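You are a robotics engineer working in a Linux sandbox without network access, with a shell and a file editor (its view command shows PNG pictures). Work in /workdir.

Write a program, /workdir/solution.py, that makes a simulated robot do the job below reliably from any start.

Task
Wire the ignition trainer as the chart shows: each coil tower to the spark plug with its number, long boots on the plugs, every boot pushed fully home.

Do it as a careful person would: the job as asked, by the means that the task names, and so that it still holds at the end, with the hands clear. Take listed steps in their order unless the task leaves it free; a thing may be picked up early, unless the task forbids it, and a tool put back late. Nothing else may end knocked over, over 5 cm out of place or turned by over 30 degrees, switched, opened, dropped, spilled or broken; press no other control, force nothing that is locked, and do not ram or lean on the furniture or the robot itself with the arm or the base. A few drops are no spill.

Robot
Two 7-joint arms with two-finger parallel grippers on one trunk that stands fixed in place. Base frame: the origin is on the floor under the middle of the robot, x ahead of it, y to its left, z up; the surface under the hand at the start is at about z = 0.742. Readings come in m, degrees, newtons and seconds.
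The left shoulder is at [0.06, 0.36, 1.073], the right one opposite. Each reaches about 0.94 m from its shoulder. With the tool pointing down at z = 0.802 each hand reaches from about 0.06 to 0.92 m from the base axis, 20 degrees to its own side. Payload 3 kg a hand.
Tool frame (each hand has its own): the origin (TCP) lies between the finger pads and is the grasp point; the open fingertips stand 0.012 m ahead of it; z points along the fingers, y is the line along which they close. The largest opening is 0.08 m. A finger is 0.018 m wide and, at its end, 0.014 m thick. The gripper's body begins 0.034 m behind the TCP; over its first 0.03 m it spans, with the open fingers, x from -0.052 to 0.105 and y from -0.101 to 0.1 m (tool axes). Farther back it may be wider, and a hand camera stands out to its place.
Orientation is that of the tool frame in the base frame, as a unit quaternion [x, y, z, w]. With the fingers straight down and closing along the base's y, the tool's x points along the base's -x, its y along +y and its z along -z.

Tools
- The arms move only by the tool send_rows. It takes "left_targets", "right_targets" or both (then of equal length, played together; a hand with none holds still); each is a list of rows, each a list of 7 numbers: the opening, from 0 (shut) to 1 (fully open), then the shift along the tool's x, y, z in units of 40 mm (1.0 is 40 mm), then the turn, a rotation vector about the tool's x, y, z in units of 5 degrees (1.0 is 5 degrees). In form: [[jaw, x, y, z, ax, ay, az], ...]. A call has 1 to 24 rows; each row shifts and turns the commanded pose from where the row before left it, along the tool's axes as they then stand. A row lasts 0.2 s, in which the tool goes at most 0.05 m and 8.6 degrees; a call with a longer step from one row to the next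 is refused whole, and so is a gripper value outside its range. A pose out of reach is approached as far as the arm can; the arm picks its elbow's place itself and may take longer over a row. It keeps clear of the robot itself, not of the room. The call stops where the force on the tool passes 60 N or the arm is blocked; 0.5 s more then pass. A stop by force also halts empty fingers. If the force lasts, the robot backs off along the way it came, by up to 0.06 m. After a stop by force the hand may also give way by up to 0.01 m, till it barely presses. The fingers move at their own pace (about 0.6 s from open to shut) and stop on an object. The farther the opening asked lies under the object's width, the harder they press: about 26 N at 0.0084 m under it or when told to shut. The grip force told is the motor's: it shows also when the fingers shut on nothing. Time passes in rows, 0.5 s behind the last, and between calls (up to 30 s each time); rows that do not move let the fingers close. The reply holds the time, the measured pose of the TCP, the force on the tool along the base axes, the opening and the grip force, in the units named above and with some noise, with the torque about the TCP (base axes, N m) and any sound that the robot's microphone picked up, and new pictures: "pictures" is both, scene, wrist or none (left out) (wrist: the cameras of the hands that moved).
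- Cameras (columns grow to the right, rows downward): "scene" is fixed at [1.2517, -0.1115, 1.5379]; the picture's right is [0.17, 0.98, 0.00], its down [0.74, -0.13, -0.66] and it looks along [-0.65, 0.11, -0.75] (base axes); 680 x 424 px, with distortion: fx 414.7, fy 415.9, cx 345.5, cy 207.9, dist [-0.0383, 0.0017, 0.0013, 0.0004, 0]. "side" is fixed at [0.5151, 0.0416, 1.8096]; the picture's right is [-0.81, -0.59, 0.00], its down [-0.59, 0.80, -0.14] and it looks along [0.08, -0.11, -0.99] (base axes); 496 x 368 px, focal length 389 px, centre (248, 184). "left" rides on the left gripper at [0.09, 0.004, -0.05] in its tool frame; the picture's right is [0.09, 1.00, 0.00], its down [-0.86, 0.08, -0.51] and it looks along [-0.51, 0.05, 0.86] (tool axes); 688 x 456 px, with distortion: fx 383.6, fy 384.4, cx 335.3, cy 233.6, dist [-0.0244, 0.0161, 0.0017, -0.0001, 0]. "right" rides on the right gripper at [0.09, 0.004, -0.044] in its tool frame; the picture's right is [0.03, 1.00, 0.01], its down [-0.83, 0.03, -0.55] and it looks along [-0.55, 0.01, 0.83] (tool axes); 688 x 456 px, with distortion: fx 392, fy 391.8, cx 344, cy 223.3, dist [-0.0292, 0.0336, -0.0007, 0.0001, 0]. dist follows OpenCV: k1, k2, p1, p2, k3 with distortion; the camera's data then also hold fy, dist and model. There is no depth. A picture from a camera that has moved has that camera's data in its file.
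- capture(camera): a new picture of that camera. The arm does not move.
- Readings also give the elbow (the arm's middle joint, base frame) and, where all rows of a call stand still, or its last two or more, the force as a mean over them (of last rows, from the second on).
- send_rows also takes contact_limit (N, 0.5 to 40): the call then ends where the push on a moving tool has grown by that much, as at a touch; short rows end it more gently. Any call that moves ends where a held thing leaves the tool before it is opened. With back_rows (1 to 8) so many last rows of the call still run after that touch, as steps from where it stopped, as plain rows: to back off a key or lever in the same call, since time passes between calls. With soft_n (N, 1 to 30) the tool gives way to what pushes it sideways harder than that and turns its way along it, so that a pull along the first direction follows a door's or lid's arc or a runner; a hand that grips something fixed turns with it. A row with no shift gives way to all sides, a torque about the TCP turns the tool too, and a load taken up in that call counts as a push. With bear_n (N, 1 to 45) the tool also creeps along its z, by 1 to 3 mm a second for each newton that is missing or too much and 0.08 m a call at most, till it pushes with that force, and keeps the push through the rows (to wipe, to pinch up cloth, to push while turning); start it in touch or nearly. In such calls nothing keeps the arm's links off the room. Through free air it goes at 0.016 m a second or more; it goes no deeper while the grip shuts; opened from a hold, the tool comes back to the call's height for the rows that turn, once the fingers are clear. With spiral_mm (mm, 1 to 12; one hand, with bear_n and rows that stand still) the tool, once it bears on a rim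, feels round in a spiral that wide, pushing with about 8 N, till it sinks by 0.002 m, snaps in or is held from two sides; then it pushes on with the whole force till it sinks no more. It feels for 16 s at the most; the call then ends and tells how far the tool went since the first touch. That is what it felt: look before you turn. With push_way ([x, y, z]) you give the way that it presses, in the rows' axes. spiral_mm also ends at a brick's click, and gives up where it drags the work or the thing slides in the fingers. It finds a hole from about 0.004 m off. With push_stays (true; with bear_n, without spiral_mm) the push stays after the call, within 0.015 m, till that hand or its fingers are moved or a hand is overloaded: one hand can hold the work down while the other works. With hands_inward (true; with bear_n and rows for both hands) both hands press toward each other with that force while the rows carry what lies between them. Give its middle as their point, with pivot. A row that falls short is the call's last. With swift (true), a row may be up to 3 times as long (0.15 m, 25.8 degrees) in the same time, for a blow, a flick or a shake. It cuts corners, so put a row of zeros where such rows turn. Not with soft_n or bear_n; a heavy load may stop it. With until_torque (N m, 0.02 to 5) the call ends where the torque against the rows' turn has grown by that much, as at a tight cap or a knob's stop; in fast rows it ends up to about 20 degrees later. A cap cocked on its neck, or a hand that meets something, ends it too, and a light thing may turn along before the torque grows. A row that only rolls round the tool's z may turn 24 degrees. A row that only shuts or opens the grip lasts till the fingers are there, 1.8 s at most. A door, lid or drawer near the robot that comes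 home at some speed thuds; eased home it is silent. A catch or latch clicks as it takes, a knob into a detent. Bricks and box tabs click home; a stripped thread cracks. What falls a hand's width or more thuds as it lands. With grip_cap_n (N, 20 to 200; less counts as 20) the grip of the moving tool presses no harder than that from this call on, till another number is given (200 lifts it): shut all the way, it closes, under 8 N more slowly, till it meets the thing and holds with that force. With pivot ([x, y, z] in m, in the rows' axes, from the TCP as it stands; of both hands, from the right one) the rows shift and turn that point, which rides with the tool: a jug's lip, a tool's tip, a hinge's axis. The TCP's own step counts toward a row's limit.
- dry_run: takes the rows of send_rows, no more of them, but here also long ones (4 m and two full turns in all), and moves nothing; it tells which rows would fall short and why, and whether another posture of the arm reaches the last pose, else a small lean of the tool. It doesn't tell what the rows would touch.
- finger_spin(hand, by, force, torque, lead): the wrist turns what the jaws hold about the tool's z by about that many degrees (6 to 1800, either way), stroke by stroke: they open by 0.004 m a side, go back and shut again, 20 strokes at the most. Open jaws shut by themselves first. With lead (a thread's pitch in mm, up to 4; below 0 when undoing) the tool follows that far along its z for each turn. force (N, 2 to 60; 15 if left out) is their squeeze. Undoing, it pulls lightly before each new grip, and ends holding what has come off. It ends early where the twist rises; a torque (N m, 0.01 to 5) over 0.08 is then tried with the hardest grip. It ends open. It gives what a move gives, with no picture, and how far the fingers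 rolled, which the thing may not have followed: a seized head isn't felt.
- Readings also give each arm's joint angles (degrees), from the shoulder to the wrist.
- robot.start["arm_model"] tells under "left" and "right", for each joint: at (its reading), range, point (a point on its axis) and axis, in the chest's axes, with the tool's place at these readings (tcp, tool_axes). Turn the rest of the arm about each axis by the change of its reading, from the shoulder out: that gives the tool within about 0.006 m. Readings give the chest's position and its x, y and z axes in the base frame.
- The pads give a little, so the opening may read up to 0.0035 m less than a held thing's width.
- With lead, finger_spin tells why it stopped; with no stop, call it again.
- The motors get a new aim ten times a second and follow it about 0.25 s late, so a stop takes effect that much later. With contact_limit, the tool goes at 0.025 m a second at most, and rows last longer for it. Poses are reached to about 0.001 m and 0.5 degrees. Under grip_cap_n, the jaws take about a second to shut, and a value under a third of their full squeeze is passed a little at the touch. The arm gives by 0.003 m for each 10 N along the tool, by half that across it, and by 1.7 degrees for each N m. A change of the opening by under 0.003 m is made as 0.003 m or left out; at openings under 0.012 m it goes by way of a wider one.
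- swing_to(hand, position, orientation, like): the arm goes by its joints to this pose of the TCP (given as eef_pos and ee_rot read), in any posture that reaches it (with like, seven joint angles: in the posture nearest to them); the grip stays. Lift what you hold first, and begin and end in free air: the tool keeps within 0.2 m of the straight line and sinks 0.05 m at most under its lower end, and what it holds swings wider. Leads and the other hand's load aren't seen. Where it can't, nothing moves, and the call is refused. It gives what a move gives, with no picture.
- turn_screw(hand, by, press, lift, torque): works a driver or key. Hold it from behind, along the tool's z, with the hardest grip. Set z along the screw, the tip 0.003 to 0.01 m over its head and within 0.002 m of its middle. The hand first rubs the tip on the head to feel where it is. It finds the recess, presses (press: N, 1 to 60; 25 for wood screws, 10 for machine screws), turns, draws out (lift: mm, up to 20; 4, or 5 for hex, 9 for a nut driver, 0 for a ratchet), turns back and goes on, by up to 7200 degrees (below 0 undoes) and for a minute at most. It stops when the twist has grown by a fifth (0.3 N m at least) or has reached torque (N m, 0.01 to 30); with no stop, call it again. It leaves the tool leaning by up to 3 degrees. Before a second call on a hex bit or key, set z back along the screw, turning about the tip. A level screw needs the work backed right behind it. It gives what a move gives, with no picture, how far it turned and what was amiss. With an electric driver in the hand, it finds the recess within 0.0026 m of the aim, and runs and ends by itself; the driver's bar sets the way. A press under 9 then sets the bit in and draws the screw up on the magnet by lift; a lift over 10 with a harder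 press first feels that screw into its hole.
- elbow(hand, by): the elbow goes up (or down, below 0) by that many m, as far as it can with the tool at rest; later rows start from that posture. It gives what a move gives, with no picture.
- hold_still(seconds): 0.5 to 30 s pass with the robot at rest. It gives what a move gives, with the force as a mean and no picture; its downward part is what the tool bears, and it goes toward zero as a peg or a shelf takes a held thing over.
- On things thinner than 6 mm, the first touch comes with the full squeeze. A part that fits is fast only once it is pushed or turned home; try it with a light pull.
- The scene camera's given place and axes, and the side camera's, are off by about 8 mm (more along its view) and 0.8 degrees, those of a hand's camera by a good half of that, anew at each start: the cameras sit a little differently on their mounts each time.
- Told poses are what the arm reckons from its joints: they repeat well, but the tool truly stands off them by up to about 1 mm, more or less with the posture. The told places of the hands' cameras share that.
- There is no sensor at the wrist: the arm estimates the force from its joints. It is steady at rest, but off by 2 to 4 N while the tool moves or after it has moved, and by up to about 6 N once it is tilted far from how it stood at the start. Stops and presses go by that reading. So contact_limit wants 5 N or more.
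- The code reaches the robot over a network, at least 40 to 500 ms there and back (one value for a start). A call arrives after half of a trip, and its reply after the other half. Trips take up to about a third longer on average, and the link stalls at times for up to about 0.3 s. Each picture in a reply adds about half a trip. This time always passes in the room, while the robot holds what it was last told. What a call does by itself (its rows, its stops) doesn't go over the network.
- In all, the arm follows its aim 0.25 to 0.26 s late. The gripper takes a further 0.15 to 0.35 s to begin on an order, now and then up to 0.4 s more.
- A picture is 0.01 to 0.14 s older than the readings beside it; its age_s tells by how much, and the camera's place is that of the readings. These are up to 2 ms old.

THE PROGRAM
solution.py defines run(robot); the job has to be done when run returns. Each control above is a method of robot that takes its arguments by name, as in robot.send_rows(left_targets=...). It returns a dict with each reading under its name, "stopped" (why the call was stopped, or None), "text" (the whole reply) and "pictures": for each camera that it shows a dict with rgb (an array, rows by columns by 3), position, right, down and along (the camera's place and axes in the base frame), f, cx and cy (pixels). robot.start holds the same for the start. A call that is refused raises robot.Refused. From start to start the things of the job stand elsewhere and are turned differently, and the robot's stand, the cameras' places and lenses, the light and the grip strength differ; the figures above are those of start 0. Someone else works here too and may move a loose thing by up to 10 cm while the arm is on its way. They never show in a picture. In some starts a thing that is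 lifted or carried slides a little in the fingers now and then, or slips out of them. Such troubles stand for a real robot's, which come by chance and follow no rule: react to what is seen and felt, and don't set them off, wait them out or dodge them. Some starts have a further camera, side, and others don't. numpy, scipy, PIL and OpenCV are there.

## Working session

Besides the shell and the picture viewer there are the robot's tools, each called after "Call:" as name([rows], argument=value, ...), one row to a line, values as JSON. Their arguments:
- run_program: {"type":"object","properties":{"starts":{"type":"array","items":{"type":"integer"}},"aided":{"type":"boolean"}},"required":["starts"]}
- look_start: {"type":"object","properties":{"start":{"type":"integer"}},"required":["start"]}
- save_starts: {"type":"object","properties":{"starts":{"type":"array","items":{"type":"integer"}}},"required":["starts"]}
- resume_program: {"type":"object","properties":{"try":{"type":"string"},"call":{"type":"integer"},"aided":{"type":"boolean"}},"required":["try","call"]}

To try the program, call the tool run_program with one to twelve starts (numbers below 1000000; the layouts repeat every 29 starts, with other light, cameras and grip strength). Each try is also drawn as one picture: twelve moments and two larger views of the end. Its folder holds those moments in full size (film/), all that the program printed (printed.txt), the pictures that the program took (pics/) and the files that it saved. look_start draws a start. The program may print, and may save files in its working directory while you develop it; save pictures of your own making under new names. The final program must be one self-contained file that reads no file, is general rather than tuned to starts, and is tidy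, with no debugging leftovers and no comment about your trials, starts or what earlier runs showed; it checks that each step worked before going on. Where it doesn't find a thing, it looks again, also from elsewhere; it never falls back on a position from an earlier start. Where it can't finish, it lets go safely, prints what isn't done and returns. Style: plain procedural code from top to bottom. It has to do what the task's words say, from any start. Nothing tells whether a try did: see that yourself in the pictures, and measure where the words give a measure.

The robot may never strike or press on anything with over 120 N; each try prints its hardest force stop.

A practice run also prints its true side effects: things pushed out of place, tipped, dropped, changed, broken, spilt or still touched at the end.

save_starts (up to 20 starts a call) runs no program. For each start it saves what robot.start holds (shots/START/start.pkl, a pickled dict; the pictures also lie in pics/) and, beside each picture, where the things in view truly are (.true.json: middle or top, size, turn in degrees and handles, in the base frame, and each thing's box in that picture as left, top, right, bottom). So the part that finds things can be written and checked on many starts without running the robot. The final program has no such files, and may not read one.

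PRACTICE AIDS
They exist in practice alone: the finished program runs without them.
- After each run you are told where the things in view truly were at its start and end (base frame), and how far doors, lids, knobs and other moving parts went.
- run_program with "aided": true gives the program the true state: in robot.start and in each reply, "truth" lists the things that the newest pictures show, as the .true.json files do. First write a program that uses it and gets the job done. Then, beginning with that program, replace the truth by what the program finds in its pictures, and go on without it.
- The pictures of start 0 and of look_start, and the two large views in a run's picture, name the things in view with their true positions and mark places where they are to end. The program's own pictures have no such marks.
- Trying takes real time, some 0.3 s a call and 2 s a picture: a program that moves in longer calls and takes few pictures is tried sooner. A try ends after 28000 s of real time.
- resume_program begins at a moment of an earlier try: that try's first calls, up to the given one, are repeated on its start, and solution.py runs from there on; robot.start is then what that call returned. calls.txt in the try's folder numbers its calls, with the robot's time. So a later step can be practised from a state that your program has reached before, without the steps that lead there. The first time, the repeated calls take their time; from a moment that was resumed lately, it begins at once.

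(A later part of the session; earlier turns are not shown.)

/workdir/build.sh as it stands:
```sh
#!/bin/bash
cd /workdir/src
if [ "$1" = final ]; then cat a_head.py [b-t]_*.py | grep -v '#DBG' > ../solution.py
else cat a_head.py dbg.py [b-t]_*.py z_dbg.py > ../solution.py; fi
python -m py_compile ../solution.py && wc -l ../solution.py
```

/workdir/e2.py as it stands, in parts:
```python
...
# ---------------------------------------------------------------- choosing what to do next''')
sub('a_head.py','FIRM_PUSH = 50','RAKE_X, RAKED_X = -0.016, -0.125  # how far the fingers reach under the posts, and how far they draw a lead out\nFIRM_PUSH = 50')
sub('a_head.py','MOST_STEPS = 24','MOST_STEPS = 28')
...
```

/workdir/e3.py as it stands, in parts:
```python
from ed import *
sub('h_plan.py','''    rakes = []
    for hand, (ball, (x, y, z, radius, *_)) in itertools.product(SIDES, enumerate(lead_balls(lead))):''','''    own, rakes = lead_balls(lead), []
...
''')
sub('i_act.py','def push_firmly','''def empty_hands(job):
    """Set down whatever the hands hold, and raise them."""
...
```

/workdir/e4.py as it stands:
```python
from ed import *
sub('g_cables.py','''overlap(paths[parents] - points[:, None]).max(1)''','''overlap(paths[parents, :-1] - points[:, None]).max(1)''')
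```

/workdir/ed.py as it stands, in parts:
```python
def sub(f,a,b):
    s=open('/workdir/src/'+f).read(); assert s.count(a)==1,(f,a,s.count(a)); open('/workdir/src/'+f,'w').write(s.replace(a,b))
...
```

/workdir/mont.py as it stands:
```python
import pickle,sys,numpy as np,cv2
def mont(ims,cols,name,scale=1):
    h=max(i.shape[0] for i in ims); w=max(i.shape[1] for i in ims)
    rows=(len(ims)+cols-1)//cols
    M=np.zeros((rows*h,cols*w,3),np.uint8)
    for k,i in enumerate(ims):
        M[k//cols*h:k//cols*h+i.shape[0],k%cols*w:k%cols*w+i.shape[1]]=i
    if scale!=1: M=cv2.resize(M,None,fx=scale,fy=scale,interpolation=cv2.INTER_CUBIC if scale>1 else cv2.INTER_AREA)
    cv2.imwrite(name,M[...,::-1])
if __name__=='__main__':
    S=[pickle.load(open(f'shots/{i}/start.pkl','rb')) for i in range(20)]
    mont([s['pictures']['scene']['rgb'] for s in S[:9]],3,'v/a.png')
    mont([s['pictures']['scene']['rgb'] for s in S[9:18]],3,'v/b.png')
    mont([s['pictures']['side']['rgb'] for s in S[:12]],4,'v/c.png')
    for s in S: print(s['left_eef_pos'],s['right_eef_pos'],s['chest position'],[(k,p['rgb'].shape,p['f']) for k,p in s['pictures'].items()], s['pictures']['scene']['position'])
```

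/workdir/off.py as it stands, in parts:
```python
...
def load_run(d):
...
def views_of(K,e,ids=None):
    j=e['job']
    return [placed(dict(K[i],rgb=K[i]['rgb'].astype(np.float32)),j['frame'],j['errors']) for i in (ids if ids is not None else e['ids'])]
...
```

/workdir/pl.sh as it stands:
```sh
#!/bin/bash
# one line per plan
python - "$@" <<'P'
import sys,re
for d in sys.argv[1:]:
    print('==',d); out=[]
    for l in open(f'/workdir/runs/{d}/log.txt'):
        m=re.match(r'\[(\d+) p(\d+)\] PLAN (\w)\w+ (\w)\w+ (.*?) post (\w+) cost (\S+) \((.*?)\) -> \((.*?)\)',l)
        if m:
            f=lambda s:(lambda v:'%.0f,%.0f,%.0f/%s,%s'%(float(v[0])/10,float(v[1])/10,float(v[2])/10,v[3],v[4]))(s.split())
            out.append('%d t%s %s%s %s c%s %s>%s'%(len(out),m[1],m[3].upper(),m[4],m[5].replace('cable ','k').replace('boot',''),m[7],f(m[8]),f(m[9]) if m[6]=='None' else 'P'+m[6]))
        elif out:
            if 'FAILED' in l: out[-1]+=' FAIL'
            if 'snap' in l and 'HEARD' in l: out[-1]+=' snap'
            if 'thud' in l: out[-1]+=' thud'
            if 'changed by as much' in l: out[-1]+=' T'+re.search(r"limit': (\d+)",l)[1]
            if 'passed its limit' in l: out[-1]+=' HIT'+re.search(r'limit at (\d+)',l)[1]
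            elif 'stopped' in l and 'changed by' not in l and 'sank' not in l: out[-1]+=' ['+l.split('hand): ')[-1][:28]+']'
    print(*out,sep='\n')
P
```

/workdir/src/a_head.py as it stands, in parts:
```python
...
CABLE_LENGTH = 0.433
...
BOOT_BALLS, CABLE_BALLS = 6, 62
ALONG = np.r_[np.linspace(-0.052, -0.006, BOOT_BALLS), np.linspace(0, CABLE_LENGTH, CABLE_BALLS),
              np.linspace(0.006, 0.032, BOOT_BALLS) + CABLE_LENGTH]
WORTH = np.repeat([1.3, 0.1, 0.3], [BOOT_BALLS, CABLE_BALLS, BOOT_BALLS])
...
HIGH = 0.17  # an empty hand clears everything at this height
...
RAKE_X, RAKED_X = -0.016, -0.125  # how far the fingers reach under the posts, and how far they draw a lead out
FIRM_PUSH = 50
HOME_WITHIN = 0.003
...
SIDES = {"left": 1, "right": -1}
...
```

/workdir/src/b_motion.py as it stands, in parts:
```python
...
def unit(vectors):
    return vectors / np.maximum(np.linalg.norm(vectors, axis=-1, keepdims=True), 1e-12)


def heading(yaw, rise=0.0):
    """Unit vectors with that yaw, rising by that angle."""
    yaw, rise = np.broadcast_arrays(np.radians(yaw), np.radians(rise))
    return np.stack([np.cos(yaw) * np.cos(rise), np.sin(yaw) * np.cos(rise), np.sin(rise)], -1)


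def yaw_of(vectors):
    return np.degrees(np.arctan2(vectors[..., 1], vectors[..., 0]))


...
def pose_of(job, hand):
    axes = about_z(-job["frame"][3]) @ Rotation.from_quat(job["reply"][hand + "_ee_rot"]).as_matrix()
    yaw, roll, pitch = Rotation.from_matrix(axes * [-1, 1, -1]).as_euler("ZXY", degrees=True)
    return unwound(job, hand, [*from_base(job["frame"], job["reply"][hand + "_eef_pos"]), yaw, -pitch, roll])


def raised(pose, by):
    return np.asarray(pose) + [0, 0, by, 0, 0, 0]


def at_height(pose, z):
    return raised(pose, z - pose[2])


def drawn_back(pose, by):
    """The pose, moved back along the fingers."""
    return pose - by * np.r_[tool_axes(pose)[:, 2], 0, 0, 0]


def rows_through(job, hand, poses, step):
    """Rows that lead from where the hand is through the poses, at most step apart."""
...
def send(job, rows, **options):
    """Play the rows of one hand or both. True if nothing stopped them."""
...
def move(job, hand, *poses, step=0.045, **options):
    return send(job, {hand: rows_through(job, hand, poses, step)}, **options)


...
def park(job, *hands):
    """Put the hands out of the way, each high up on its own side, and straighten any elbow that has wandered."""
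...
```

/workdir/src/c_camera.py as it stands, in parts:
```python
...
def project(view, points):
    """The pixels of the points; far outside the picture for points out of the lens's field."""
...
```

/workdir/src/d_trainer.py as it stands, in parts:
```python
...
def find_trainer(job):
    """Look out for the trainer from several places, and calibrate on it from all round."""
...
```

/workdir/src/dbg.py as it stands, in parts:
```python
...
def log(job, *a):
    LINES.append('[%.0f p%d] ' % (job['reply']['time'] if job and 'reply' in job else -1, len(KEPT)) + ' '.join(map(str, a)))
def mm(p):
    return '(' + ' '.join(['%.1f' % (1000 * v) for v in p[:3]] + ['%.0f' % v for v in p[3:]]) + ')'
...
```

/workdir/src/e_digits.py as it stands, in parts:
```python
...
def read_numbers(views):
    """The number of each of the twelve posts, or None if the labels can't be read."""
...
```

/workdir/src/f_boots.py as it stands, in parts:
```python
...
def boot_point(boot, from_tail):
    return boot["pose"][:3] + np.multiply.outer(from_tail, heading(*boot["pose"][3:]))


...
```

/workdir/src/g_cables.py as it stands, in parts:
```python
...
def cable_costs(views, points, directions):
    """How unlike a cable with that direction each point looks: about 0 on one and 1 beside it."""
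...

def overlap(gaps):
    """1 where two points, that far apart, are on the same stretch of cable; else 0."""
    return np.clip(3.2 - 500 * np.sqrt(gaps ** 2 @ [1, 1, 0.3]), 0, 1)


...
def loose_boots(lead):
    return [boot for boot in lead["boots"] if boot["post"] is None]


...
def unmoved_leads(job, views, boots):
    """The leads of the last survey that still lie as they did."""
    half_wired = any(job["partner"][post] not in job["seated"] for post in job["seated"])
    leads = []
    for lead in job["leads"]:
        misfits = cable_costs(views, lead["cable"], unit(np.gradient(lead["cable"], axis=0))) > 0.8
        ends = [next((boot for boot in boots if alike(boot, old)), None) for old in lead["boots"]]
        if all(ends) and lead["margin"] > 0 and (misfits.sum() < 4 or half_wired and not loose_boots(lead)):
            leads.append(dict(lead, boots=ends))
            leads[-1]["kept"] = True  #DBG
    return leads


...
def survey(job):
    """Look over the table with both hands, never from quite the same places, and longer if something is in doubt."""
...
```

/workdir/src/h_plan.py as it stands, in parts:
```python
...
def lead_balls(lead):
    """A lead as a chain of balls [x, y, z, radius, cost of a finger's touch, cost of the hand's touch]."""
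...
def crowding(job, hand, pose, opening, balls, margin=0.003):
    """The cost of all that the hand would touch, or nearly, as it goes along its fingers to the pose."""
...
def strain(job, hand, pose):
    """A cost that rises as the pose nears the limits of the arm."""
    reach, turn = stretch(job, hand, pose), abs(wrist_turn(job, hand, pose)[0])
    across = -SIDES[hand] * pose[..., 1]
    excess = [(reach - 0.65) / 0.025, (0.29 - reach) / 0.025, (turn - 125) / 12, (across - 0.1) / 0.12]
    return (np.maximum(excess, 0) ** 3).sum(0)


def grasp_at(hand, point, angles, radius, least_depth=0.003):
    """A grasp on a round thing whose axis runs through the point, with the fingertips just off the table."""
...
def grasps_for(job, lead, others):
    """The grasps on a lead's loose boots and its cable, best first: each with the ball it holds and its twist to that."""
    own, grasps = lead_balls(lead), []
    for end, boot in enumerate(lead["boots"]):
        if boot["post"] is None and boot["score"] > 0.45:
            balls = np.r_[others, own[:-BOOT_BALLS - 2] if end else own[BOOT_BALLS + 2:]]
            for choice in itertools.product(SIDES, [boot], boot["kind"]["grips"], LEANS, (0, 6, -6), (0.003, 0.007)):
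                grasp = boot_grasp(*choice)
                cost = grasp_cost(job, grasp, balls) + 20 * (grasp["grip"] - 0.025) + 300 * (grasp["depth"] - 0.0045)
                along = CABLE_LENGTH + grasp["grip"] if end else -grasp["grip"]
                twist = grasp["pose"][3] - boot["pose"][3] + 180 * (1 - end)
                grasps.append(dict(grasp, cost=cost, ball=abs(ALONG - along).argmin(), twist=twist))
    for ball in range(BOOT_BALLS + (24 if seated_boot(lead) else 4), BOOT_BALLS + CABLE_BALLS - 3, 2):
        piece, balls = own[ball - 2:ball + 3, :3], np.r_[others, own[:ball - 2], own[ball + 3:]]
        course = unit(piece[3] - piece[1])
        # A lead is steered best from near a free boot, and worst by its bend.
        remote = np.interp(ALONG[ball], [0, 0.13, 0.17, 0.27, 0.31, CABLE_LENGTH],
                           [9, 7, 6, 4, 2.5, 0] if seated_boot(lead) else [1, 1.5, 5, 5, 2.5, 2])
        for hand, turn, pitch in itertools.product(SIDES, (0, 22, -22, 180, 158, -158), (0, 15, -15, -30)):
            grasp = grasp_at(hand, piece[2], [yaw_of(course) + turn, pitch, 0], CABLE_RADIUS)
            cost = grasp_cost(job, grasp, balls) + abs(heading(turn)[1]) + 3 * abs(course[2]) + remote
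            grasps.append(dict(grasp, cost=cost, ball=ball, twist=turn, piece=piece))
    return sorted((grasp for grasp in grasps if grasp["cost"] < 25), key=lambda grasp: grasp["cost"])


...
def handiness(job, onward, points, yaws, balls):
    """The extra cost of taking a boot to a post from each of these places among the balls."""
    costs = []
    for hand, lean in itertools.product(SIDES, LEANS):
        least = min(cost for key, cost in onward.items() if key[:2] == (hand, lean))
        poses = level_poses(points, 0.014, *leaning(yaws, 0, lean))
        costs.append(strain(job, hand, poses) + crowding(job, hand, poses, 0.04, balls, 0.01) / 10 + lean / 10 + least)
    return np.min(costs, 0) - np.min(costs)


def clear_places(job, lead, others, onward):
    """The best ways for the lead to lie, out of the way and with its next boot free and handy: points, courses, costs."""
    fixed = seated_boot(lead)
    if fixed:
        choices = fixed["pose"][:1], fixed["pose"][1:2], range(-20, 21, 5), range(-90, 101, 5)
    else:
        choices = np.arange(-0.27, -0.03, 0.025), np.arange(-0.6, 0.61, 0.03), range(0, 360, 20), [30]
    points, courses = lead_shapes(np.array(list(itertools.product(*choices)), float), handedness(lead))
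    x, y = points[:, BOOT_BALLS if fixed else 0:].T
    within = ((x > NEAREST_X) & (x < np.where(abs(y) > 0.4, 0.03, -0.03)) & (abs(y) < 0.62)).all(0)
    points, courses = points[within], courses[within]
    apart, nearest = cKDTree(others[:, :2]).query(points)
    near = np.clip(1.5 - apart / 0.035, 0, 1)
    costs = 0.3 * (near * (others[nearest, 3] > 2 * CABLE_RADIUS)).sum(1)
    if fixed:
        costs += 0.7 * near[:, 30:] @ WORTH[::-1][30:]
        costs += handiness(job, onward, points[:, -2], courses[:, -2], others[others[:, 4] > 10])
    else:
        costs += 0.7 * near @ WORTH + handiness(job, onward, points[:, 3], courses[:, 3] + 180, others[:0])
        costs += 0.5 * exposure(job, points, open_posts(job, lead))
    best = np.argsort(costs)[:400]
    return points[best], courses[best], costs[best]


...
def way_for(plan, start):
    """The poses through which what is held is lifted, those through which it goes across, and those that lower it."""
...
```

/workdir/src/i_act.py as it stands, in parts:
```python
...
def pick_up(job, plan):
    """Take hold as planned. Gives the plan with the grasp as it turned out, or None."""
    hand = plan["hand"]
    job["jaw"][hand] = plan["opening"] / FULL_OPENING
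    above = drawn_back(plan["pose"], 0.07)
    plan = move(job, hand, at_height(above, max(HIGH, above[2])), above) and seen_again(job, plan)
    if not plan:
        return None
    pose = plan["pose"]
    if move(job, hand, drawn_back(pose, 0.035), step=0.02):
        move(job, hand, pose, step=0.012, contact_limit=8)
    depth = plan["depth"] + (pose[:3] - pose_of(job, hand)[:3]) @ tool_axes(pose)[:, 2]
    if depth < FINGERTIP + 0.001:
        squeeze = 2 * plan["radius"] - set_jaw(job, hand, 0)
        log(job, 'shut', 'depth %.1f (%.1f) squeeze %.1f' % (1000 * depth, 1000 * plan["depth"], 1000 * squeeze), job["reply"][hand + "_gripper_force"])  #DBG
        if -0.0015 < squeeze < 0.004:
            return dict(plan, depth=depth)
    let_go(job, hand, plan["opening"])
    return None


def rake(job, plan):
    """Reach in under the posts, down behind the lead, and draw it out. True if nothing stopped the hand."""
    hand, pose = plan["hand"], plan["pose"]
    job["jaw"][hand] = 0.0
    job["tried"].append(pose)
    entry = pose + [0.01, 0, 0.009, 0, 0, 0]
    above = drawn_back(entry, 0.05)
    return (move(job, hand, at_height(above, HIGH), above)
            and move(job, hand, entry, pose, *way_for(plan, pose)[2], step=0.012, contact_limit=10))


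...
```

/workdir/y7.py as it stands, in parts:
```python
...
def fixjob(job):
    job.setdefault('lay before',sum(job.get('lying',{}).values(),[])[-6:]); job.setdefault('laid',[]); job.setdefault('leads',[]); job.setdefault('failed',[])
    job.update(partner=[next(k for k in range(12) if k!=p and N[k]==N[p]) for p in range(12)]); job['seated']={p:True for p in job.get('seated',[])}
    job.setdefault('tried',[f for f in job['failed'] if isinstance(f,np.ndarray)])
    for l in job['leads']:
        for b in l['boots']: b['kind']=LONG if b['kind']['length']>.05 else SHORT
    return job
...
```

View /workdir/v/a.png

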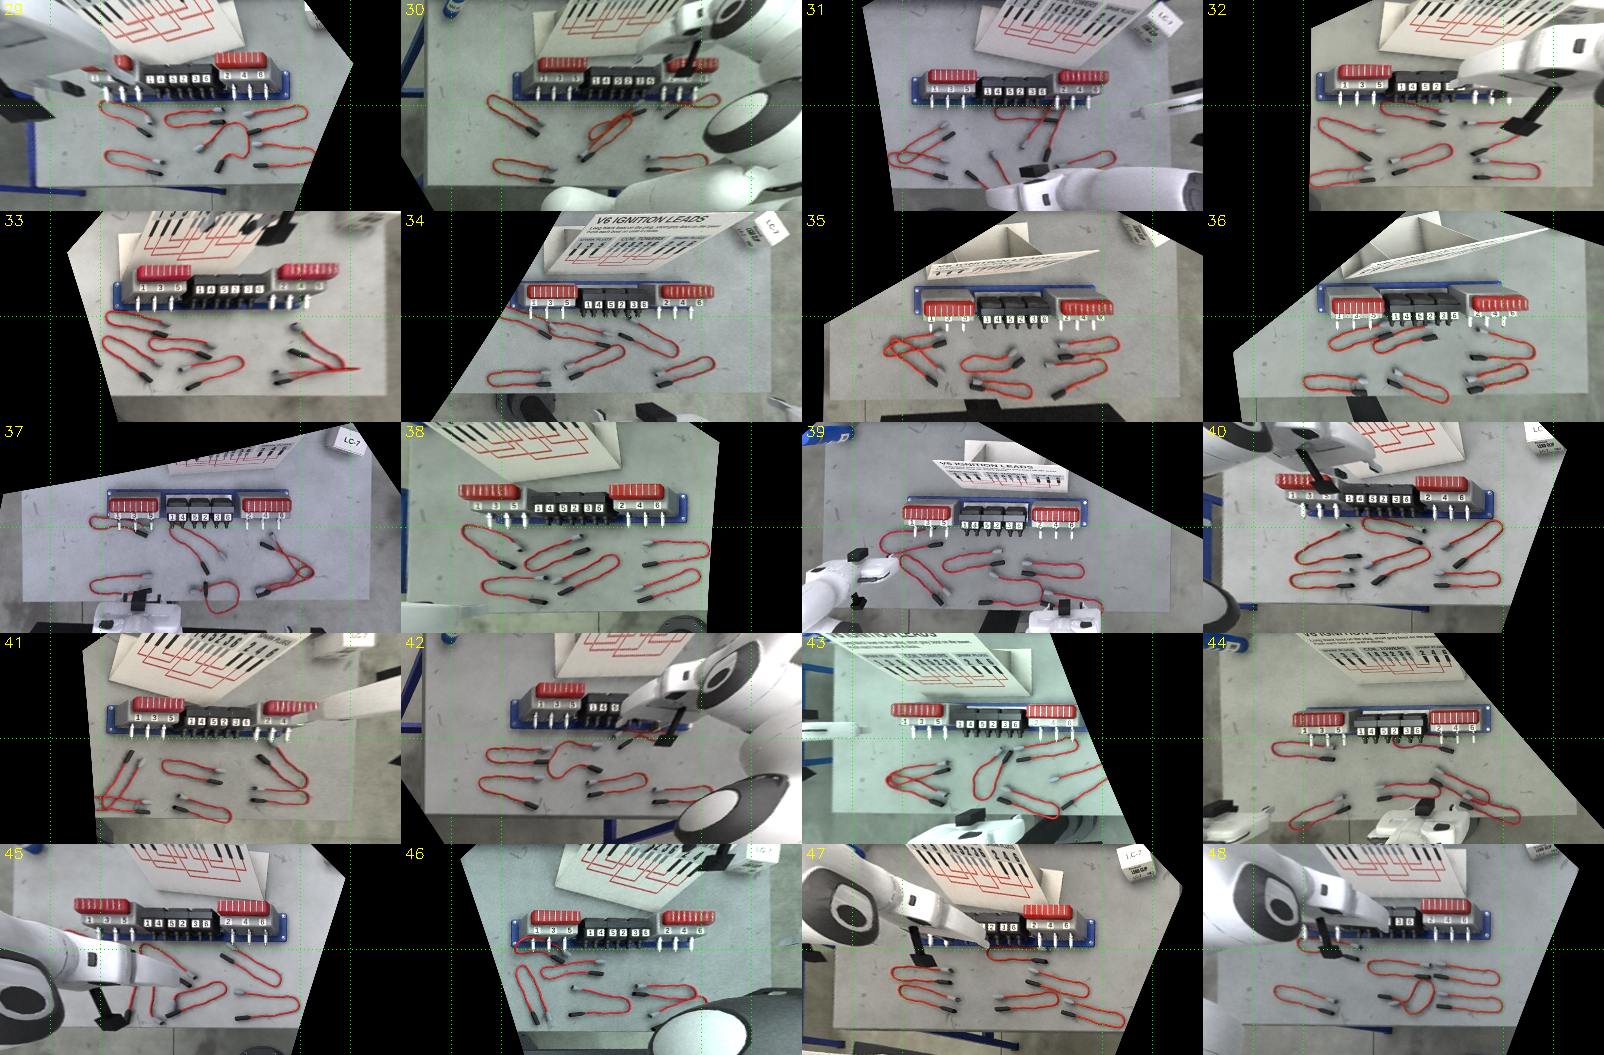

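```bash
cd /workdir && ./pl.sh 019_start8 | cut -c1-100; grep -E 'PLAN' runs/019_start8/log.txt | cut -c1-12 | tr '\n' ' '; cat mkjob.py exp.sh
```

```text
== 019_start8
0 t79 Rl  c-7.5 -17,-2,2/389,-24>P3 snap
1 t164 Rs  c-30.4 -14,-1,2/58,2>P9 snap
2 t227 Ll k128 c-4.4 -3,37,1/-62,0>-8,59,6/227,0
3 t292 Ll  c-2.6 -15,45,1/242,-0>P1 snap
4 t374 Rs  c-29.6 -18,7,1/300,6>P10 snap
5 t445 Ll  c-0.8 -27,21,1/280,0>P0 snap
6 t524 Ls  c-30.3 -10,50,2/50,4>P6 snap
7 t606 Rs  c3.3 -5,-30,2/31,16>-10,17,1/310,16 T12
8 t702 Ls k312 c4.1 -26,23,1/-28,0>-19,52,6/26,0
9 t784 Ll  c0.4 -5,47,1/2,1>P2 snap
10 t882 Ls  c-27.7 -14,39,2/71,12>P8 snap
11 t968 Rs  c7.8 -25,-14,2/273,4>-10,-43,1/310,4 T12
12 t1052 Rs  c7.3 -12,-42,2/332,-1>-13,-38,1/430,-1
13 t1120 Rl  c-0.6 -29,-41,1/113,-0>P4 snap
14 t1198 Rs  c-30.3 -16,-46,1/278,4>P7 snap
15 t1274 Rs  c5.0 -27,2,2/89,9>-10,-35,1/410,9
16 t1341 Rs  c5.1 -10,-35,2/44,2>-10,-41,1/410,2
17 t1417 Rs  c7.5 -10,-41,2/47,2>-5,-44,1/410,2
18 t1480 Rs  c9.3 -5,-44,2/44,6>-6,-48,1/390,6
19 t1545 Rs  c11.8 -6,-49,2/24,8>-5,-38,1/430,8 [the held thing left the tool] FAIL
20 t1582 Rl k28 c14.6 -15,-46,1/318,0>-25,-45,6/440,0
21 t1650 Rl  c18.3 -24,-39,2/70,0>P5 T8 FAIL
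22 t1684 Rl k57 c19.0 -26,-47,1/-91,0>-25,-39,6/260,0
23 t1746 Rs  c18.8 -25,-28,1/128,0>-29,-58,1/610,0
[79 p16] PLA [164 p24] PL [227 p32] PL [292 p40] PL [374 p48] PL [445 p56] PL [524 p64] PL [606 p72] PL [702 p84] PL [784 p96] PL [882 p108] P [968 p120] P [1052 p132]  [1120 p140]  [1198 p148]  [1274 p156]  [1341 p164]  [1417 p176]  [1480 p184]  [1545 p192]  [1582 p200]  [1650 p208]  [1684 p216]  [1746 p224]  """mkjob.py run event_time : prints code that restores the job dict"""
from off import *
K,E=load_run(sys.argv[1]); j=[e for e in E if e['time']<=float(sys.argv[2])][-1]['job']
np.set_printoptions(precision=9,threshold=10**6)
keep={k:j[k] for k in ('frame','errors','mount','focal','shoulder','partner','seated')}
print('from numpy import array\nJOB='+repr(keep))
#!/bin/bash
cd /workdir; ./build.sh; (echo -n "KEYS="; cat keys.txt; cat $1) >> solution.py; python -m py_compile solution.py; date
```

```bash
cd /workdir && cat > y13.py <<'E'
from off import *
K,E=load_run('019_start8'); ims=[]
S=[e for e in E if 'ids' in e]
for n,i in [(16,164),(17,176),(20,200),(21,208),(22,216),(23,224)]:
    e=S[n]; v=views_of(K,e,[i])[0]; l=[l for l in e['leads'] if len(loose_boots(l))==2][0]
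    c=project(v,boot_point(l['boots'][0],.04)); print(n,[mm(b['pose']) for b in l['boots']],round(l['gain']))
    im=np.clip(v['rgb']/np.median(v['rgb'])*.6,0,1)**.6*255
    ims.append(cv2.resize(cv2.getRectSubPix(im.astype(np.uint8),(300,240),tuple(map(float,np.clip(c,[150,120],[538,336])))),None,fx=1.6,fy=1.6,interpolation=cv2.INTER_CUBIC)[::-1,::-1])
mont(ims,3,'v/a.png')
E
python y13.py
```

```text
16 ['(-153.8 -364.8 8.9 320 1)', '(-115.2 -364.2 13.5 44 2)'] 25
17 ['(-156.6 -425.7 9.1 325 -0)', '(-114.5 -423.9 11.0 47 2)'] 23
20 ['(-129.2 -481.3 8.5 308 0)', '(-86.7 -491.5 11.0 31 8)'] 25
21 ['(-248.2 -418.6 8.6 70 0)', '(-262.7 -379.1 9.8 152 2)'] 26
22 ['(-248.4 -416.4 8.5 69 0)', '(-261.7 -377.0 10.0 152 -0)'] 25
23 ['(-233.8 -344.4 12.0 50 0)', '(-230.4 -301.0 11.1 128 0)'] 25
```

View /workdir/v/a.png

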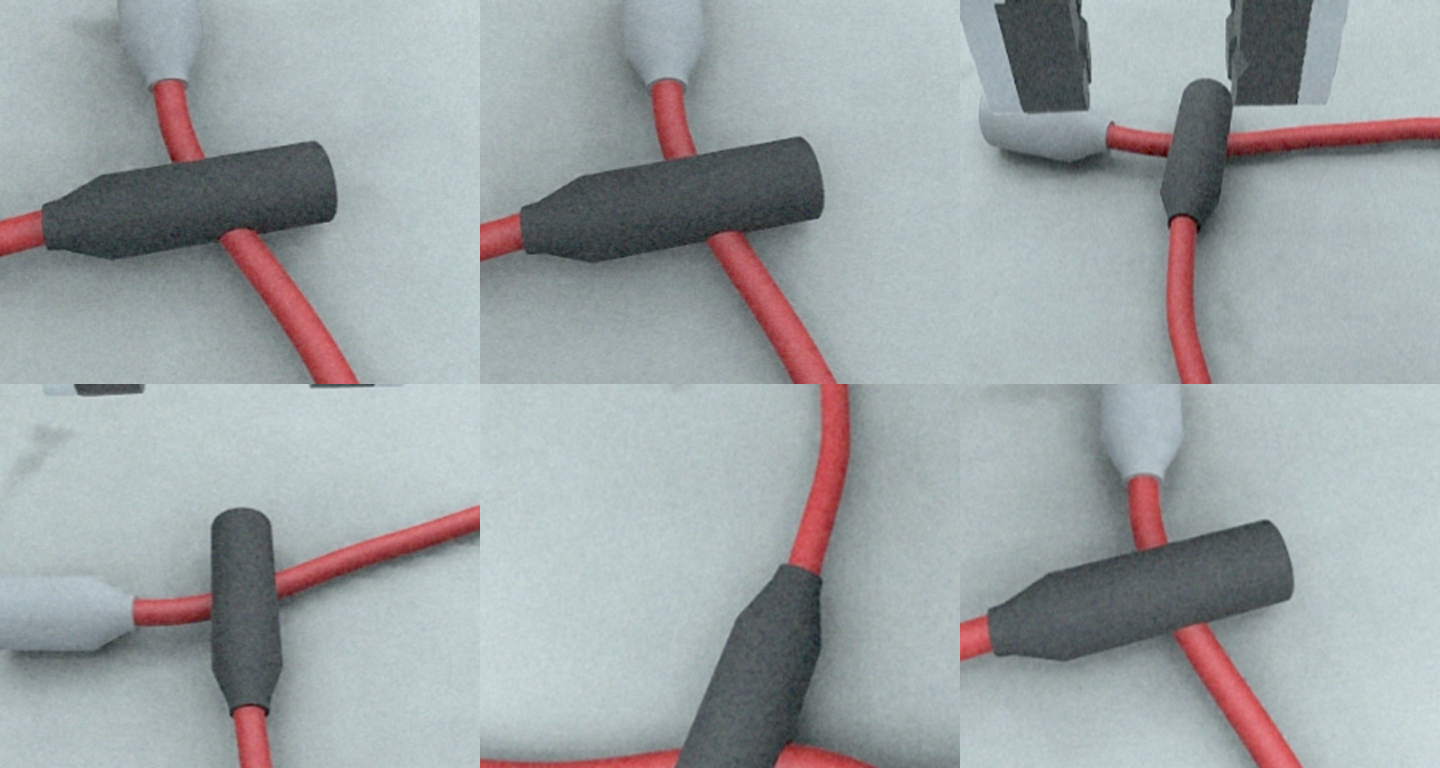

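```bash
cd /workdir && cat > exp3.py <<'E'

def wire(job):
    views = find_trainer(job)
    numbers = read_numbers(views)
    job["partner"] = [next(k for k in range(12) if k != post and numbers[k] == numbers[post]) for post in range(12)]
    survey(job)
    gap = lambda l: cKDTree(l["cable"][30:]).query(lead_balls(l)[:BOOT_BALLS, :3])[0].min()
    log(job, [round(gap(l), 4) for l in job["leads"]])
    lead = min(job["leads"], key=gap)
    ring = lead["cable"]
    a, b = ring[ring[:, 1].argmax()], ring[ring[:, 1].argmin()]
    mid = (a + b) / 2
    way = unit((a - b) * [1, 1, 0])
    half = np.linalg.norm(a - b) / 2 - 0.018
    log(job, mm(a), mm(b), half)
    half = max(half, 0.044)
    def poses(h, z=0):
        return {hand: raised(grasp_at(hand, np.r_[(mid + side * h * way)[:2], 0.01], [yaw_of(-side * way), 15, 0], 0.01)["pose"], z) for hand, side in SIDES.items()}
    def go(p, step=0.045, **o):
        return send(job, {hand: rows_through(job, hand, [pose], step) for hand, pose in p.items()}, **o)
    park(job, *SIDES)
    job["jaw"] = {hand: 0.0 for hand in SIDES}
    go(poses(0.17, 0.15))
    go(poses(half, 0.03), contact_limit=10)
    go(poses(half), 0.012, contact_limit=10)
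    for lim in (10, 10, 10, 10, 10):
        if go(poses(0.125), 0.012, contact_limit=lim):
            break
        if np.linalg.norm(job["reply"]["left_force"]) > 42:
            break
    go(poses(0.06), 0.012)
    go(poses(0.06, 0.05), 0.02)
    go(poses(0.17, 0.15))
    survey(job)
    return "experiment"
E
./exp.sh exp3.py
```

```text
1340 ../solution.py
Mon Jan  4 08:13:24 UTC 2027
```

Call:
run_program(starts=[8])

```text
start 8: the program ran to its end; ended at 115 s after 55 calls; force stops 2, the hardest at 294 N; side effects: none; picture: runs/024_start8/film.png
truly, at the start (base frame, m): ignition lead middle [0.382, 0.156, 0.751]; long boot middle [0.362, 0.034, 0.755], turned -134.0 degrees; short boot middle [0.426, 0.027, 0.757], turned 175.0 degrees; ignition lead middle [0.352, -0.273, 0.753]; long boot middle [0.382, -0.209, 0.756], turned -83.0 degrees; short boot middle [0.378, -0.163, 0.762], turned 18.0 degrees; ignition lead middle [0.427, -0.547, 0.755]; long boot middle [0.367, -0.44, 0.756], turned 21.0 degrees; short boot middle [0.384, -0.424, 0.758], turned 15.0 degrees; ignition lead middle [0.63, 0.162, 0.755]; long boot middle [0.591, 0.054, 0.755], turned 157.0 degrees; short boot middle [0.617, 0.028, 0.758], turned -175.0 degrees; ignition lead middle [0.577, -0.14, 0.751]; long boot middle [0.469, -0.199, 0.755], turned 164.0 degrees; short boot middle [0.522, -0.268, 0.757], turned 73.0 degrees; ignition lead middle [0.51, -0.556, 0.756]
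truly, at the end (base frame, m): ignition lead middle [0.382, 0.156, 0.751]; long boot middle [0.362, 0.034, 0.755], turned -134.0 degrees; short boot middle [0.426, 0.027, 0.757], turned 175.0 degrees; ignition lead middle [0.359, -0.327, 0.751]; long boot middle [0.406, -0.262, 0.756], turned -90.0 degrees; short boot middle [0.424, -0.227, 0.757], turned -2.0 degrees; ignition lead middle [0.427, -0.547, 0.755]; long boot middle [0.367, -0.44, 0.756], turned 21.0 degrees; short boot middle [0.384, -0.424, 0.758], turned 15.0 degrees; ignition lead middle [0.63, 0.162, 0.755]; long boot middle [0.591, 0.054, 0.755], turned 157.0 degrees; short boot middle [0.617, 0.028, 0.758], turned -175.0 degrees; ignition lead middle [0.577, -0.14, 0.751]; long boot middle [0.469, -0.199, 0.755], turned 135.0 degrees; short boot middle [0.522, -0.268, 0.757], turned 73.0 degrees; ignition lead middle [0.51, -0.556, 0.756]
Not done: experiment
time 115 plans 0 failed 0 pics 22
```

```bash
cd /workdir && ./build.sh; tail -n 22 runs/024_start8/log.txt | cut -c1-260; python - <<'E'
import cv2,glob
from mont import mont
F=sorted(glob.glob('/workdir/runs/024_start8/film/*.png')); print([f.split('/')[-1] for f in F])
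mont([cv2.imread(f)[...,::-1] for f in F[6:10]],2,'/workdir/v/a.png')
E
```

```text
1340 ../solution.py
[40 p10] fit [6, 6, 6, 6, 6, 6, 6, 6, 6, 6] [0.1994 0.6025 1.0027] [ 0.6443 -0.1655  0.7465  2.516  -0.0008  0.0007 -0.0069 -0.3868  0.1494  0.4916 -0.0006 -0.0045  0.0002  0.3452  0.1563  0.2877]
[40 p10] fit [12, 12, 10, 10, 8, 8, 10, 10, 8, 8] [0.2379 0.6096 1.2571] [ 0.6444 -0.1654  0.7466  2.519  -0.0005  0.001  -0.0069 -0.3441  0.0952  0.4351 -0.0005 -0.0043 -0.0002  0.3636  0.1249  0.3025]
[40 p10] fit [11, 12, 10, 10, 8, 8, 10, 10, 8, 8] [0.2338 0.6195 1.0948] [ 0.6444 -0.1653  0.7467  2.507  -0.0005  0.001  -0.007  -0.3586  0.1153  0.4346 -0.0004 -0.0044 -0.0003  0.3462  0.1206  0.3041]
[-1 p10] digits [1 3 5 2 4 6 1 4 5 2 3 6] [0.88 0.92 0.86 0.94 0.86 0.83 0.95 0.89 0.88 0.96 0.95 0.87] [0.48 0.37 0.25 0.45 0.66 0.17 0.59 0.69 0.23 0.43 0.38 0.24]
[56 p16] survey 6 -28,24:0.9 -21,22:0.9 g27 m27 | -3,25:0.8 -1,21:0.8 g26 m17 | -15,-1:0.9 -11,-8:0.8 g26 m26 | -28,-29:0.8 -26,-26:1.0 g24 m12 | -29,-3:0.8 -27,-1:0.9 g24 m18 | -10,-30:0.9 -7,-31:0.8 g23 m12
[56 p16] [np.float64(0.064), np.float64(0.0378), np.float64(0.0809), np.float64(0.0227), np.float64(0.0085), np.float64(0.0285)]
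[56 p16] (-265.9 -5.6 15.0) (-284.0 -164.5 10.1) 0.06202020348823549
[80 p16]     left (-267.1 -21.8 45.1 -96 15 0) F [0. 0. 2.] gap 0.0 {'contact_limit': 10}  
[80 p16]     right (-281.5 -148.2 46.1 83 15 0) F [-0. -0.  0.] gap 0.0 {'contact_limit': 10}  
[82 p16]     left (-268.2 -23.1 27.2 -96 15 0) F [ 0. -0.  2.] gap 0.0 {'contact_limit': 10} stopped in row 3 (left hand): the force on the tool passed its limit at 294 N (the readings are from after the stop); the commanded pose is now the measured one 
[82 p16]     right (-282.4 -147.0 23.2 83 15 0) F [ 0. -0.  2.] gap 0.0 {'contact_limit': 10} stopped in row 3 (left hand): the force on the tool passed its limit at 294 N (the readings are from after the stop); the commanded pose is now the measured one 
[83 p16]     left (-266.7 -15.7 28.9 -96 15 0) F [ 2. -2.  4.] gap 0.0 {'contact_limit': 10} stopped in row 2 (left hand): the force on the tool passed its limit at 148 N (the readings are from after the stop); the commanded pose is now the measured one 
[83 p16]     right (-283.5 -155.7 21.2 83 15 0) F [-0.  0.  0.] gap 0.0 {'contact_limit': 10} stopped in row 2 (left hand): the force on the tool passed its limit at 148 N (the readings are from after the stop); the commanded pose is now the measured one 
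[84 p16]     left (-266.3 -12.4 30.8 -97 16 1) F [ 0. -2.  5.] gap 0.0 {'contact_limit': 10} stopped in row 2 (left hand): the force on the tool changed by as much as was asked; the commanded pose now lies on the row's line, as far along as the tool got 
[84 p16]     right (-283.9 -161.0 21.3 83 15 0) F [ 0.  1. -0.] gap 0.0 {'contact_limit': 10} stopped in row 2 (left hand): the force on the tool changed by as much as was asked; the commanded pose now lies on the row's line, as far along as the tool got 
[86 p16]     left (-265.7 -9.0 33.9 -97 16 1) F [-0. -0.  4.] gap 0.0 {'contact_limit': 10} stopped in row 2 (left hand): the force on the tool changed by as much as was asked; the commanded pose now lies on the row's line, as far along as the tool got 
[86 p16]     right (-284.2 -166.9 20.0 83 15 0) F [ 0. -0.  1.] gap 0.0 {'contact_limit': 10} stopped in row 2 (left hand): the force on the tool changed by as much as was asked; the commanded pose now lies on the row's line, as far along as the tool got 
[88 p16]     left (-261.4 25.5 20.0 -97 15 0) F [1. 0. 1.] gap 0.0 {'contact_limit': 10} stopped in row 5 (right hand): the force on the tool changed by as much as was asked; the commanded pose now lies on the row's line, as far along as the tool got 
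[88 p16]     right (-288.4 -203.4 18.4 84 15 0) F [ 1. -1.  2.] gap 0.0 {'contact_limit': 10} stopped in row 5 (right hand): the force on the tool changed by as much as was asked; the commanded pose now lies on the row's line, as far along as the tool got 
[89 p16]     left (-261.2 41.0 15.8 -96 15 -0) F [3. 1. 1.] gap 0.0 {'contact_limit': 10}  
[89 p16]     right (-289.7 -211.6 15.7 84 15 0) F [-0.  1. -0.] gap 0.0 {'contact_limit': 10}  
[106 p22] survey 6 =-28,24:0.9 -21,22:0.9 g27 m27 | =-3,25:0.8 -1,21:0.8 g26 m17 | =-15,-1:0.9 -11,-8:0.8 g26 m26 | =-28,-29:0.9 -26,-26:1.0 g24 m12 | =-10,-30:0.9 -7,-31:0.8 g23 m12 | -27,-9:0.9 -23,-7:0.9 g25 m6
['00_0s.png', '01_12s.png', '02_27s.png', '03_32s.png', '04_37s.png', '05_56s.png', '06_69s.png', '07_86s.png', '08_91s.png', '09_99s.png', '10_115s.png', '11_115s.png']
```

View /workdir/v/a.png

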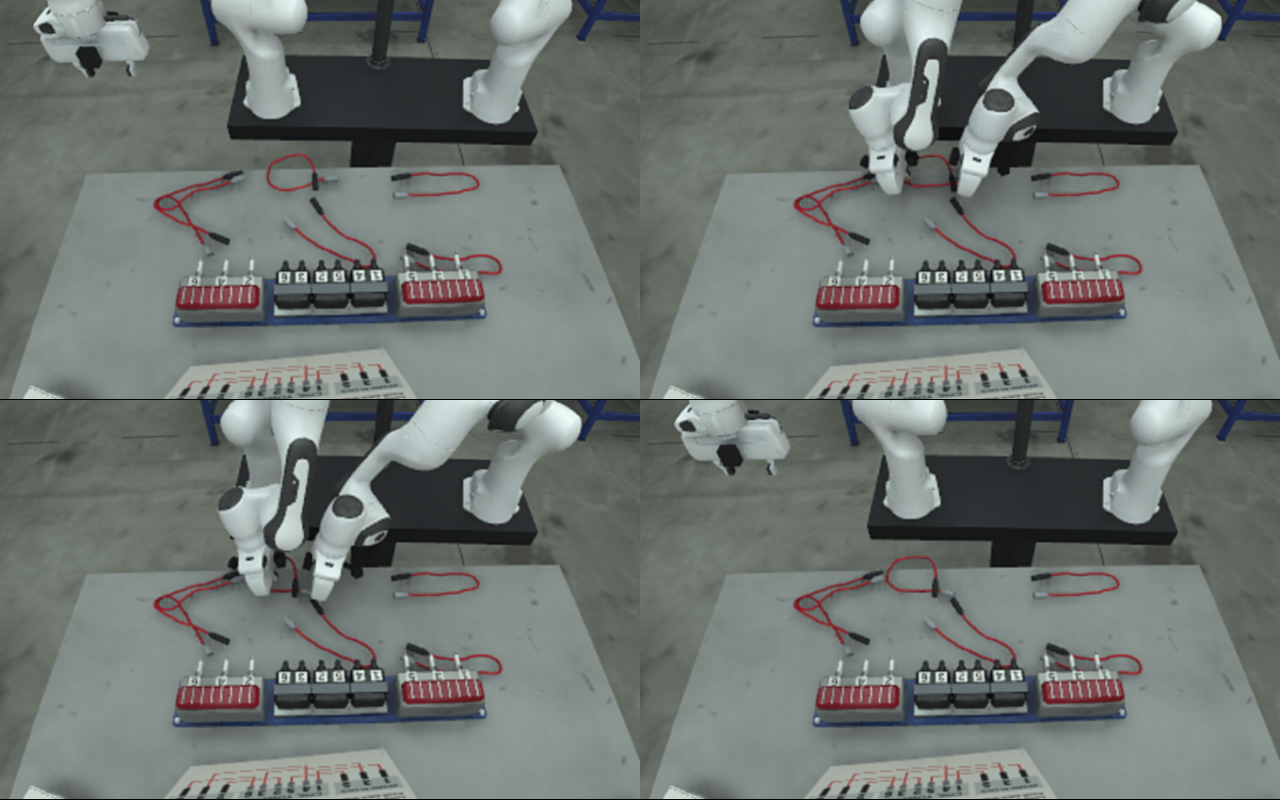

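```bash
cd /workdir && cat > e5.py <<'E'
from ed import *
sub('a_head.py','FIRM_PUSH = 50','CREEP = 0.002  # the length of a row in which the fingers may meet something\nFIRM_PUSH = 50')
sub('i_act.py','move(job, hand, pose, step=0.012, contact_limit=8)','move(job, hand, pose, step=CREEP, contact_limit=8)')
sub('i_act.py','''    above = drawn_back(entry, 0.05)
    return (move(job, hand, at_height(above, HIGH), above)
            and move(job, hand, entry, pose, *way_for(plan, pose)[2], step=0.012, contact_limit=10))''','''    above = drawn_back(entry, 0.04)
    return (move(job, hand, at_height(above, HIGH), above) and move(job, hand, entry, pose, step=CREEP, contact_limit=8)
            and move(job, hand, *way_for(plan, pose)[2], step=2 * CREEP, contact_limit=10))''')
# doubt on badly seen cable, wider berth for a half-wired lead's boot, keep off finished loops
sub('h_plan.py','''    for ball in range(BOOT_BALLS + (24''','''    doubts = 15 * np.maximum(misfits(job["views"], lead) - 0.4, 0)
    for ball in range(BOOT_BALLS + (24''')
sub('h_plan.py','''        for hand, turn, pitch in itertools''','''        remote += doubts[ball - BOOT_BALLS]
        for hand, turn, pitch in itertools''')
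sub('g_cables.py','''        misfits = cable_costs(views, lead["cable"], unit(np.gradient(lead["cable"], axis=0))) > 0.8
''','''        moved = (misfits(views, lead) > 0.8).sum() > 3
''')
sub('g_cables.py','(misfits.sum() < 4 or','(not moved or')
sub('g_cables.py','def overlap(gaps):','''def misfits(views, lead):
    return cable_costs(views, lead["cable"], unit(np.gradient(lead["cable"], axis=0)))


def overlap(gaps):''')
sub('h_plan.py','crowding(job, hand, poses, 0.04, balls, 0.01) / 10','crowding(job, hand, poses, 0.04, balls, 0.03) / 50')
sub('h_plan.py','(abs(y) < 0.62)','(abs(y) < 0.6)')
sub('h_plan.py','''        costs += 0.7 * near @ WORTH + handiness''','''        costs += 0.7 * near @ (WORTH + 0.5 * (ALONG > CABLE_LENGTH))
        costs += handiness''')
E
python e5.py && python - <<'E'
s=open('/workdir/exp3.py').read()
i=s.index('    ring = lead'); j=s.index('    def poses')
s=s[:i]+'''    own = lead_balls(lead)
    balls = np.concatenate([lead_balls(l) for l in job["leads"]])
    ring = own[:BOOT_BALLS + 30 + cKDTree(own[:BOOT_BALLS, :3]).query(lead["cable"][30:])[0].argmin(), :3]
    mid, way, half = ring.mean(0), np.array([0, 1., 0]), 0.046
'''+s[j:]
i=s.index('    park(job')
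s=s[:i]+'''    best = None
    centre = mid
    for dx, dy in itertools.product(np.arange(-0.02, 0.021, 0.004), repeat=2):
        mid = centre + [dx, dy, 0]
        c = sum(crowding(job, h, p, 0, balls, 0.015) for h, p in poses(half).items())
        if best is None or c < best[0]: best = c, mid
    mid = best[1]
    tight = sum(crowding(job, h, p, 0, balls, 0.005) for h, p in poses(half).items())
    log(job, mm(mid), best[0], tight)
    if tight > 0:
        return "no room"
    park(job, *SIDES)
    job["jaw"] = {hand: 0.0 for hand in SIDES}
    if go(poses(0.17, 0.15)) and go(poses(0.07, 0.03), contact_limit=8) and go(poses(half, 0.03), CREEP, contact_limit=6) and go(poses(half), CREEP, contact_limit=6):
        for lim in range(8):
            if go(poses(0.13), 0.001 if lim == 0 else 0.0005, contact_limit=7) or "changed by" not in job["reply"]["stopped"]:
                break
            if np.linalg.norm(job["reply"]["left_force"]) > 35:
                break
    h = (pose_of(job, "left") - pose_of(job, "right"))[1] / 2
    z = pose_of(job, "left")[2] - poses(h)["left"][2]
    h = max(h - 0.02, half)
    go(poses(h, z), 0.004)
    go(poses(h, 0.05), 0.02)
    go(poses(0.17, 0.15))
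    survey(job)
    return "experiment"
'''
open('/workdir/exp3.py','w').write(s)
E
./exp.sh exp3.py
```

```text
1348 ../solution.py
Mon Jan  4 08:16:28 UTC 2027
```

Call:
run_program(starts=[8])

```text
start 8: the program ran to its end; ended at 72 s after 33 calls; force stops 0; side effects: none; picture: runs/025_start8/film.png
truly, at the start (base frame, m): ignition lead middle [0.382, 0.156, 0.751]; long boot middle [0.362, 0.034, 0.755], turned -134.0 degrees; short boot middle [0.426, 0.027, 0.757], turned 175.0 degrees; ignition lead middle [0.352, -0.273, 0.753]; long boot middle [0.382, -0.209, 0.756], turned -83.0 degrees; short boot middle [0.378, -0.163, 0.762], turned 18.0 degrees; ignition lead middle [0.427, -0.547, 0.755]; long boot middle [0.367, -0.44, 0.756], turned 21.0 degrees; short boot middle [0.384, -0.424, 0.758], turned 15.0 degrees; ignition lead middle [0.63, 0.162, 0.755]; long boot middle [0.591, 0.054, 0.755], turned 157.0 degrees; short boot middle [0.617, 0.028, 0.758], turned -175.0 degrees; ignition lead middle [0.577, -0.14, 0.751]; long boot middle [0.469, -0.199, 0.755], turned 164.0 degrees; short boot middle [0.522, -0.268, 0.757], turned 73.0 degrees; ignition lead middle [0.51, -0.556, 0.756]
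truly, at the end (base frame, m): ignition lead middle [0.382, 0.156, 0.751]; long boot middle [0.362, 0.034, 0.755], turned -134.0 degrees; short boot middle [0.426, 0.027, 0.757], turned 175.0 degrees; ignition lead middle [0.352, -0.273, 0.753]; long boot middle [0.382, -0.209, 0.756], turned -83.0 degrees; short boot middle [0.378, -0.163, 0.762], turned 18.0 degrees; ignition lead middle [0.427, -0.547, 0.755]; long boot middle [0.367, -0.44, 0.756], turned 21.0 degrees; short boot middle [0.384, -0.424, 0.758], turned 15.0 degrees; ignition lead middle [0.63, 0.162, 0.755]; long boot middle [0.591, 0.054, 0.755], turned 157.0 degrees; short boot middle [0.617, 0.028, 0.758], turned -175.0 degrees; ignition lead middle [0.577, -0.14, 0.751]; long boot middle [0.469, -0.199, 0.755], turned 164.0 degrees; short boot middle [0.522, -0.268, 0.757], turned 73.0 degrees; ignition lead middle [0.51, -0.556, 0.756]
Not done: no room
time 72 plans 0 failed 0 pics 16
```

```bash
cd /workdir && cat > y14.py <<'E'
from y7 import *
for a in ['025_start8:0','019_start8:16','019_start8:21','019_start8:23']:
    d,n=a.split(':'); K,E=load_run(d); e=[e for e in E if 'ids' in e][int(n)]; job=fixjob(e['job']); job['leads']=e['leads']
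    gap = lambda l: cKDTree(l["cable"][30:]).query(lead_balls(l)[:BOOT_BALLS, :3])[0].min()
    lead=min(job['leads'],key=gap); own=lead_balls(lead); balls=np.concatenate([lead_balls(l) for l in job['leads']])
    centre=own[:60,:3].mean(0)
    for half in (.046,.05):
      R=[]
      for yaw,dx,dy in itertools.product(range(0,180,10),*[np.arange(-0.02,0.021,0.004)]*2):
        P={h:grasp_at(h,np.r_[(centre+[dx,dy,0]+s*half*heading(yaw))[:2],.01],[yaw_of(-s*heading(yaw)),15,0],.01)['pose'] for h,s in SIDES.items()}
        R.append((sum(crowding(job,h,p,0,balls,.015) for h,p in P.items()),sum(crowding(job,h,p,0,balls,.004) for h,p in P.items()),yaw,dx,dy,*[strain(job,h,p) for h,p in P.items()]))
      print(a,round(gap(lead),4),half,np.round(min(R),3))
E
python y14.py
```

```text
025_start8:0 0.0041 0.046 [  5.701   5.424 130.     -0.02    0.02    0.      0.466]
025_start8:0 0.0041 0.05 [  5.426   4.604 130.     -0.02    0.02    0.      0.32 ]
019_start8:16 0.006 0.046 [  4.493   0.    100.     -0.004   0.    517.704   0.   ]
019_start8:16 0.006 0.05 [  5.202   4.062 150.     -0.02    0.016 509.263   0.796]
019_start8:21 0.0032 0.046 [   5.009    4.485  160.       0.02    -0.016 1705.101    8.125]
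019_start8:21 0.0032 0.05 [   4.816    3.761  160.       0.02    -0.016 1664.855    8.025]
019_start8:23 0.0031 0.046 [   4.691    0.       0.       0.004   -0.004 2292.438    0.   ]
019_start8:23 0.0031 0.05 [  4.982   4.422 140.      0.012  -0.02  696.398   0.002]
```

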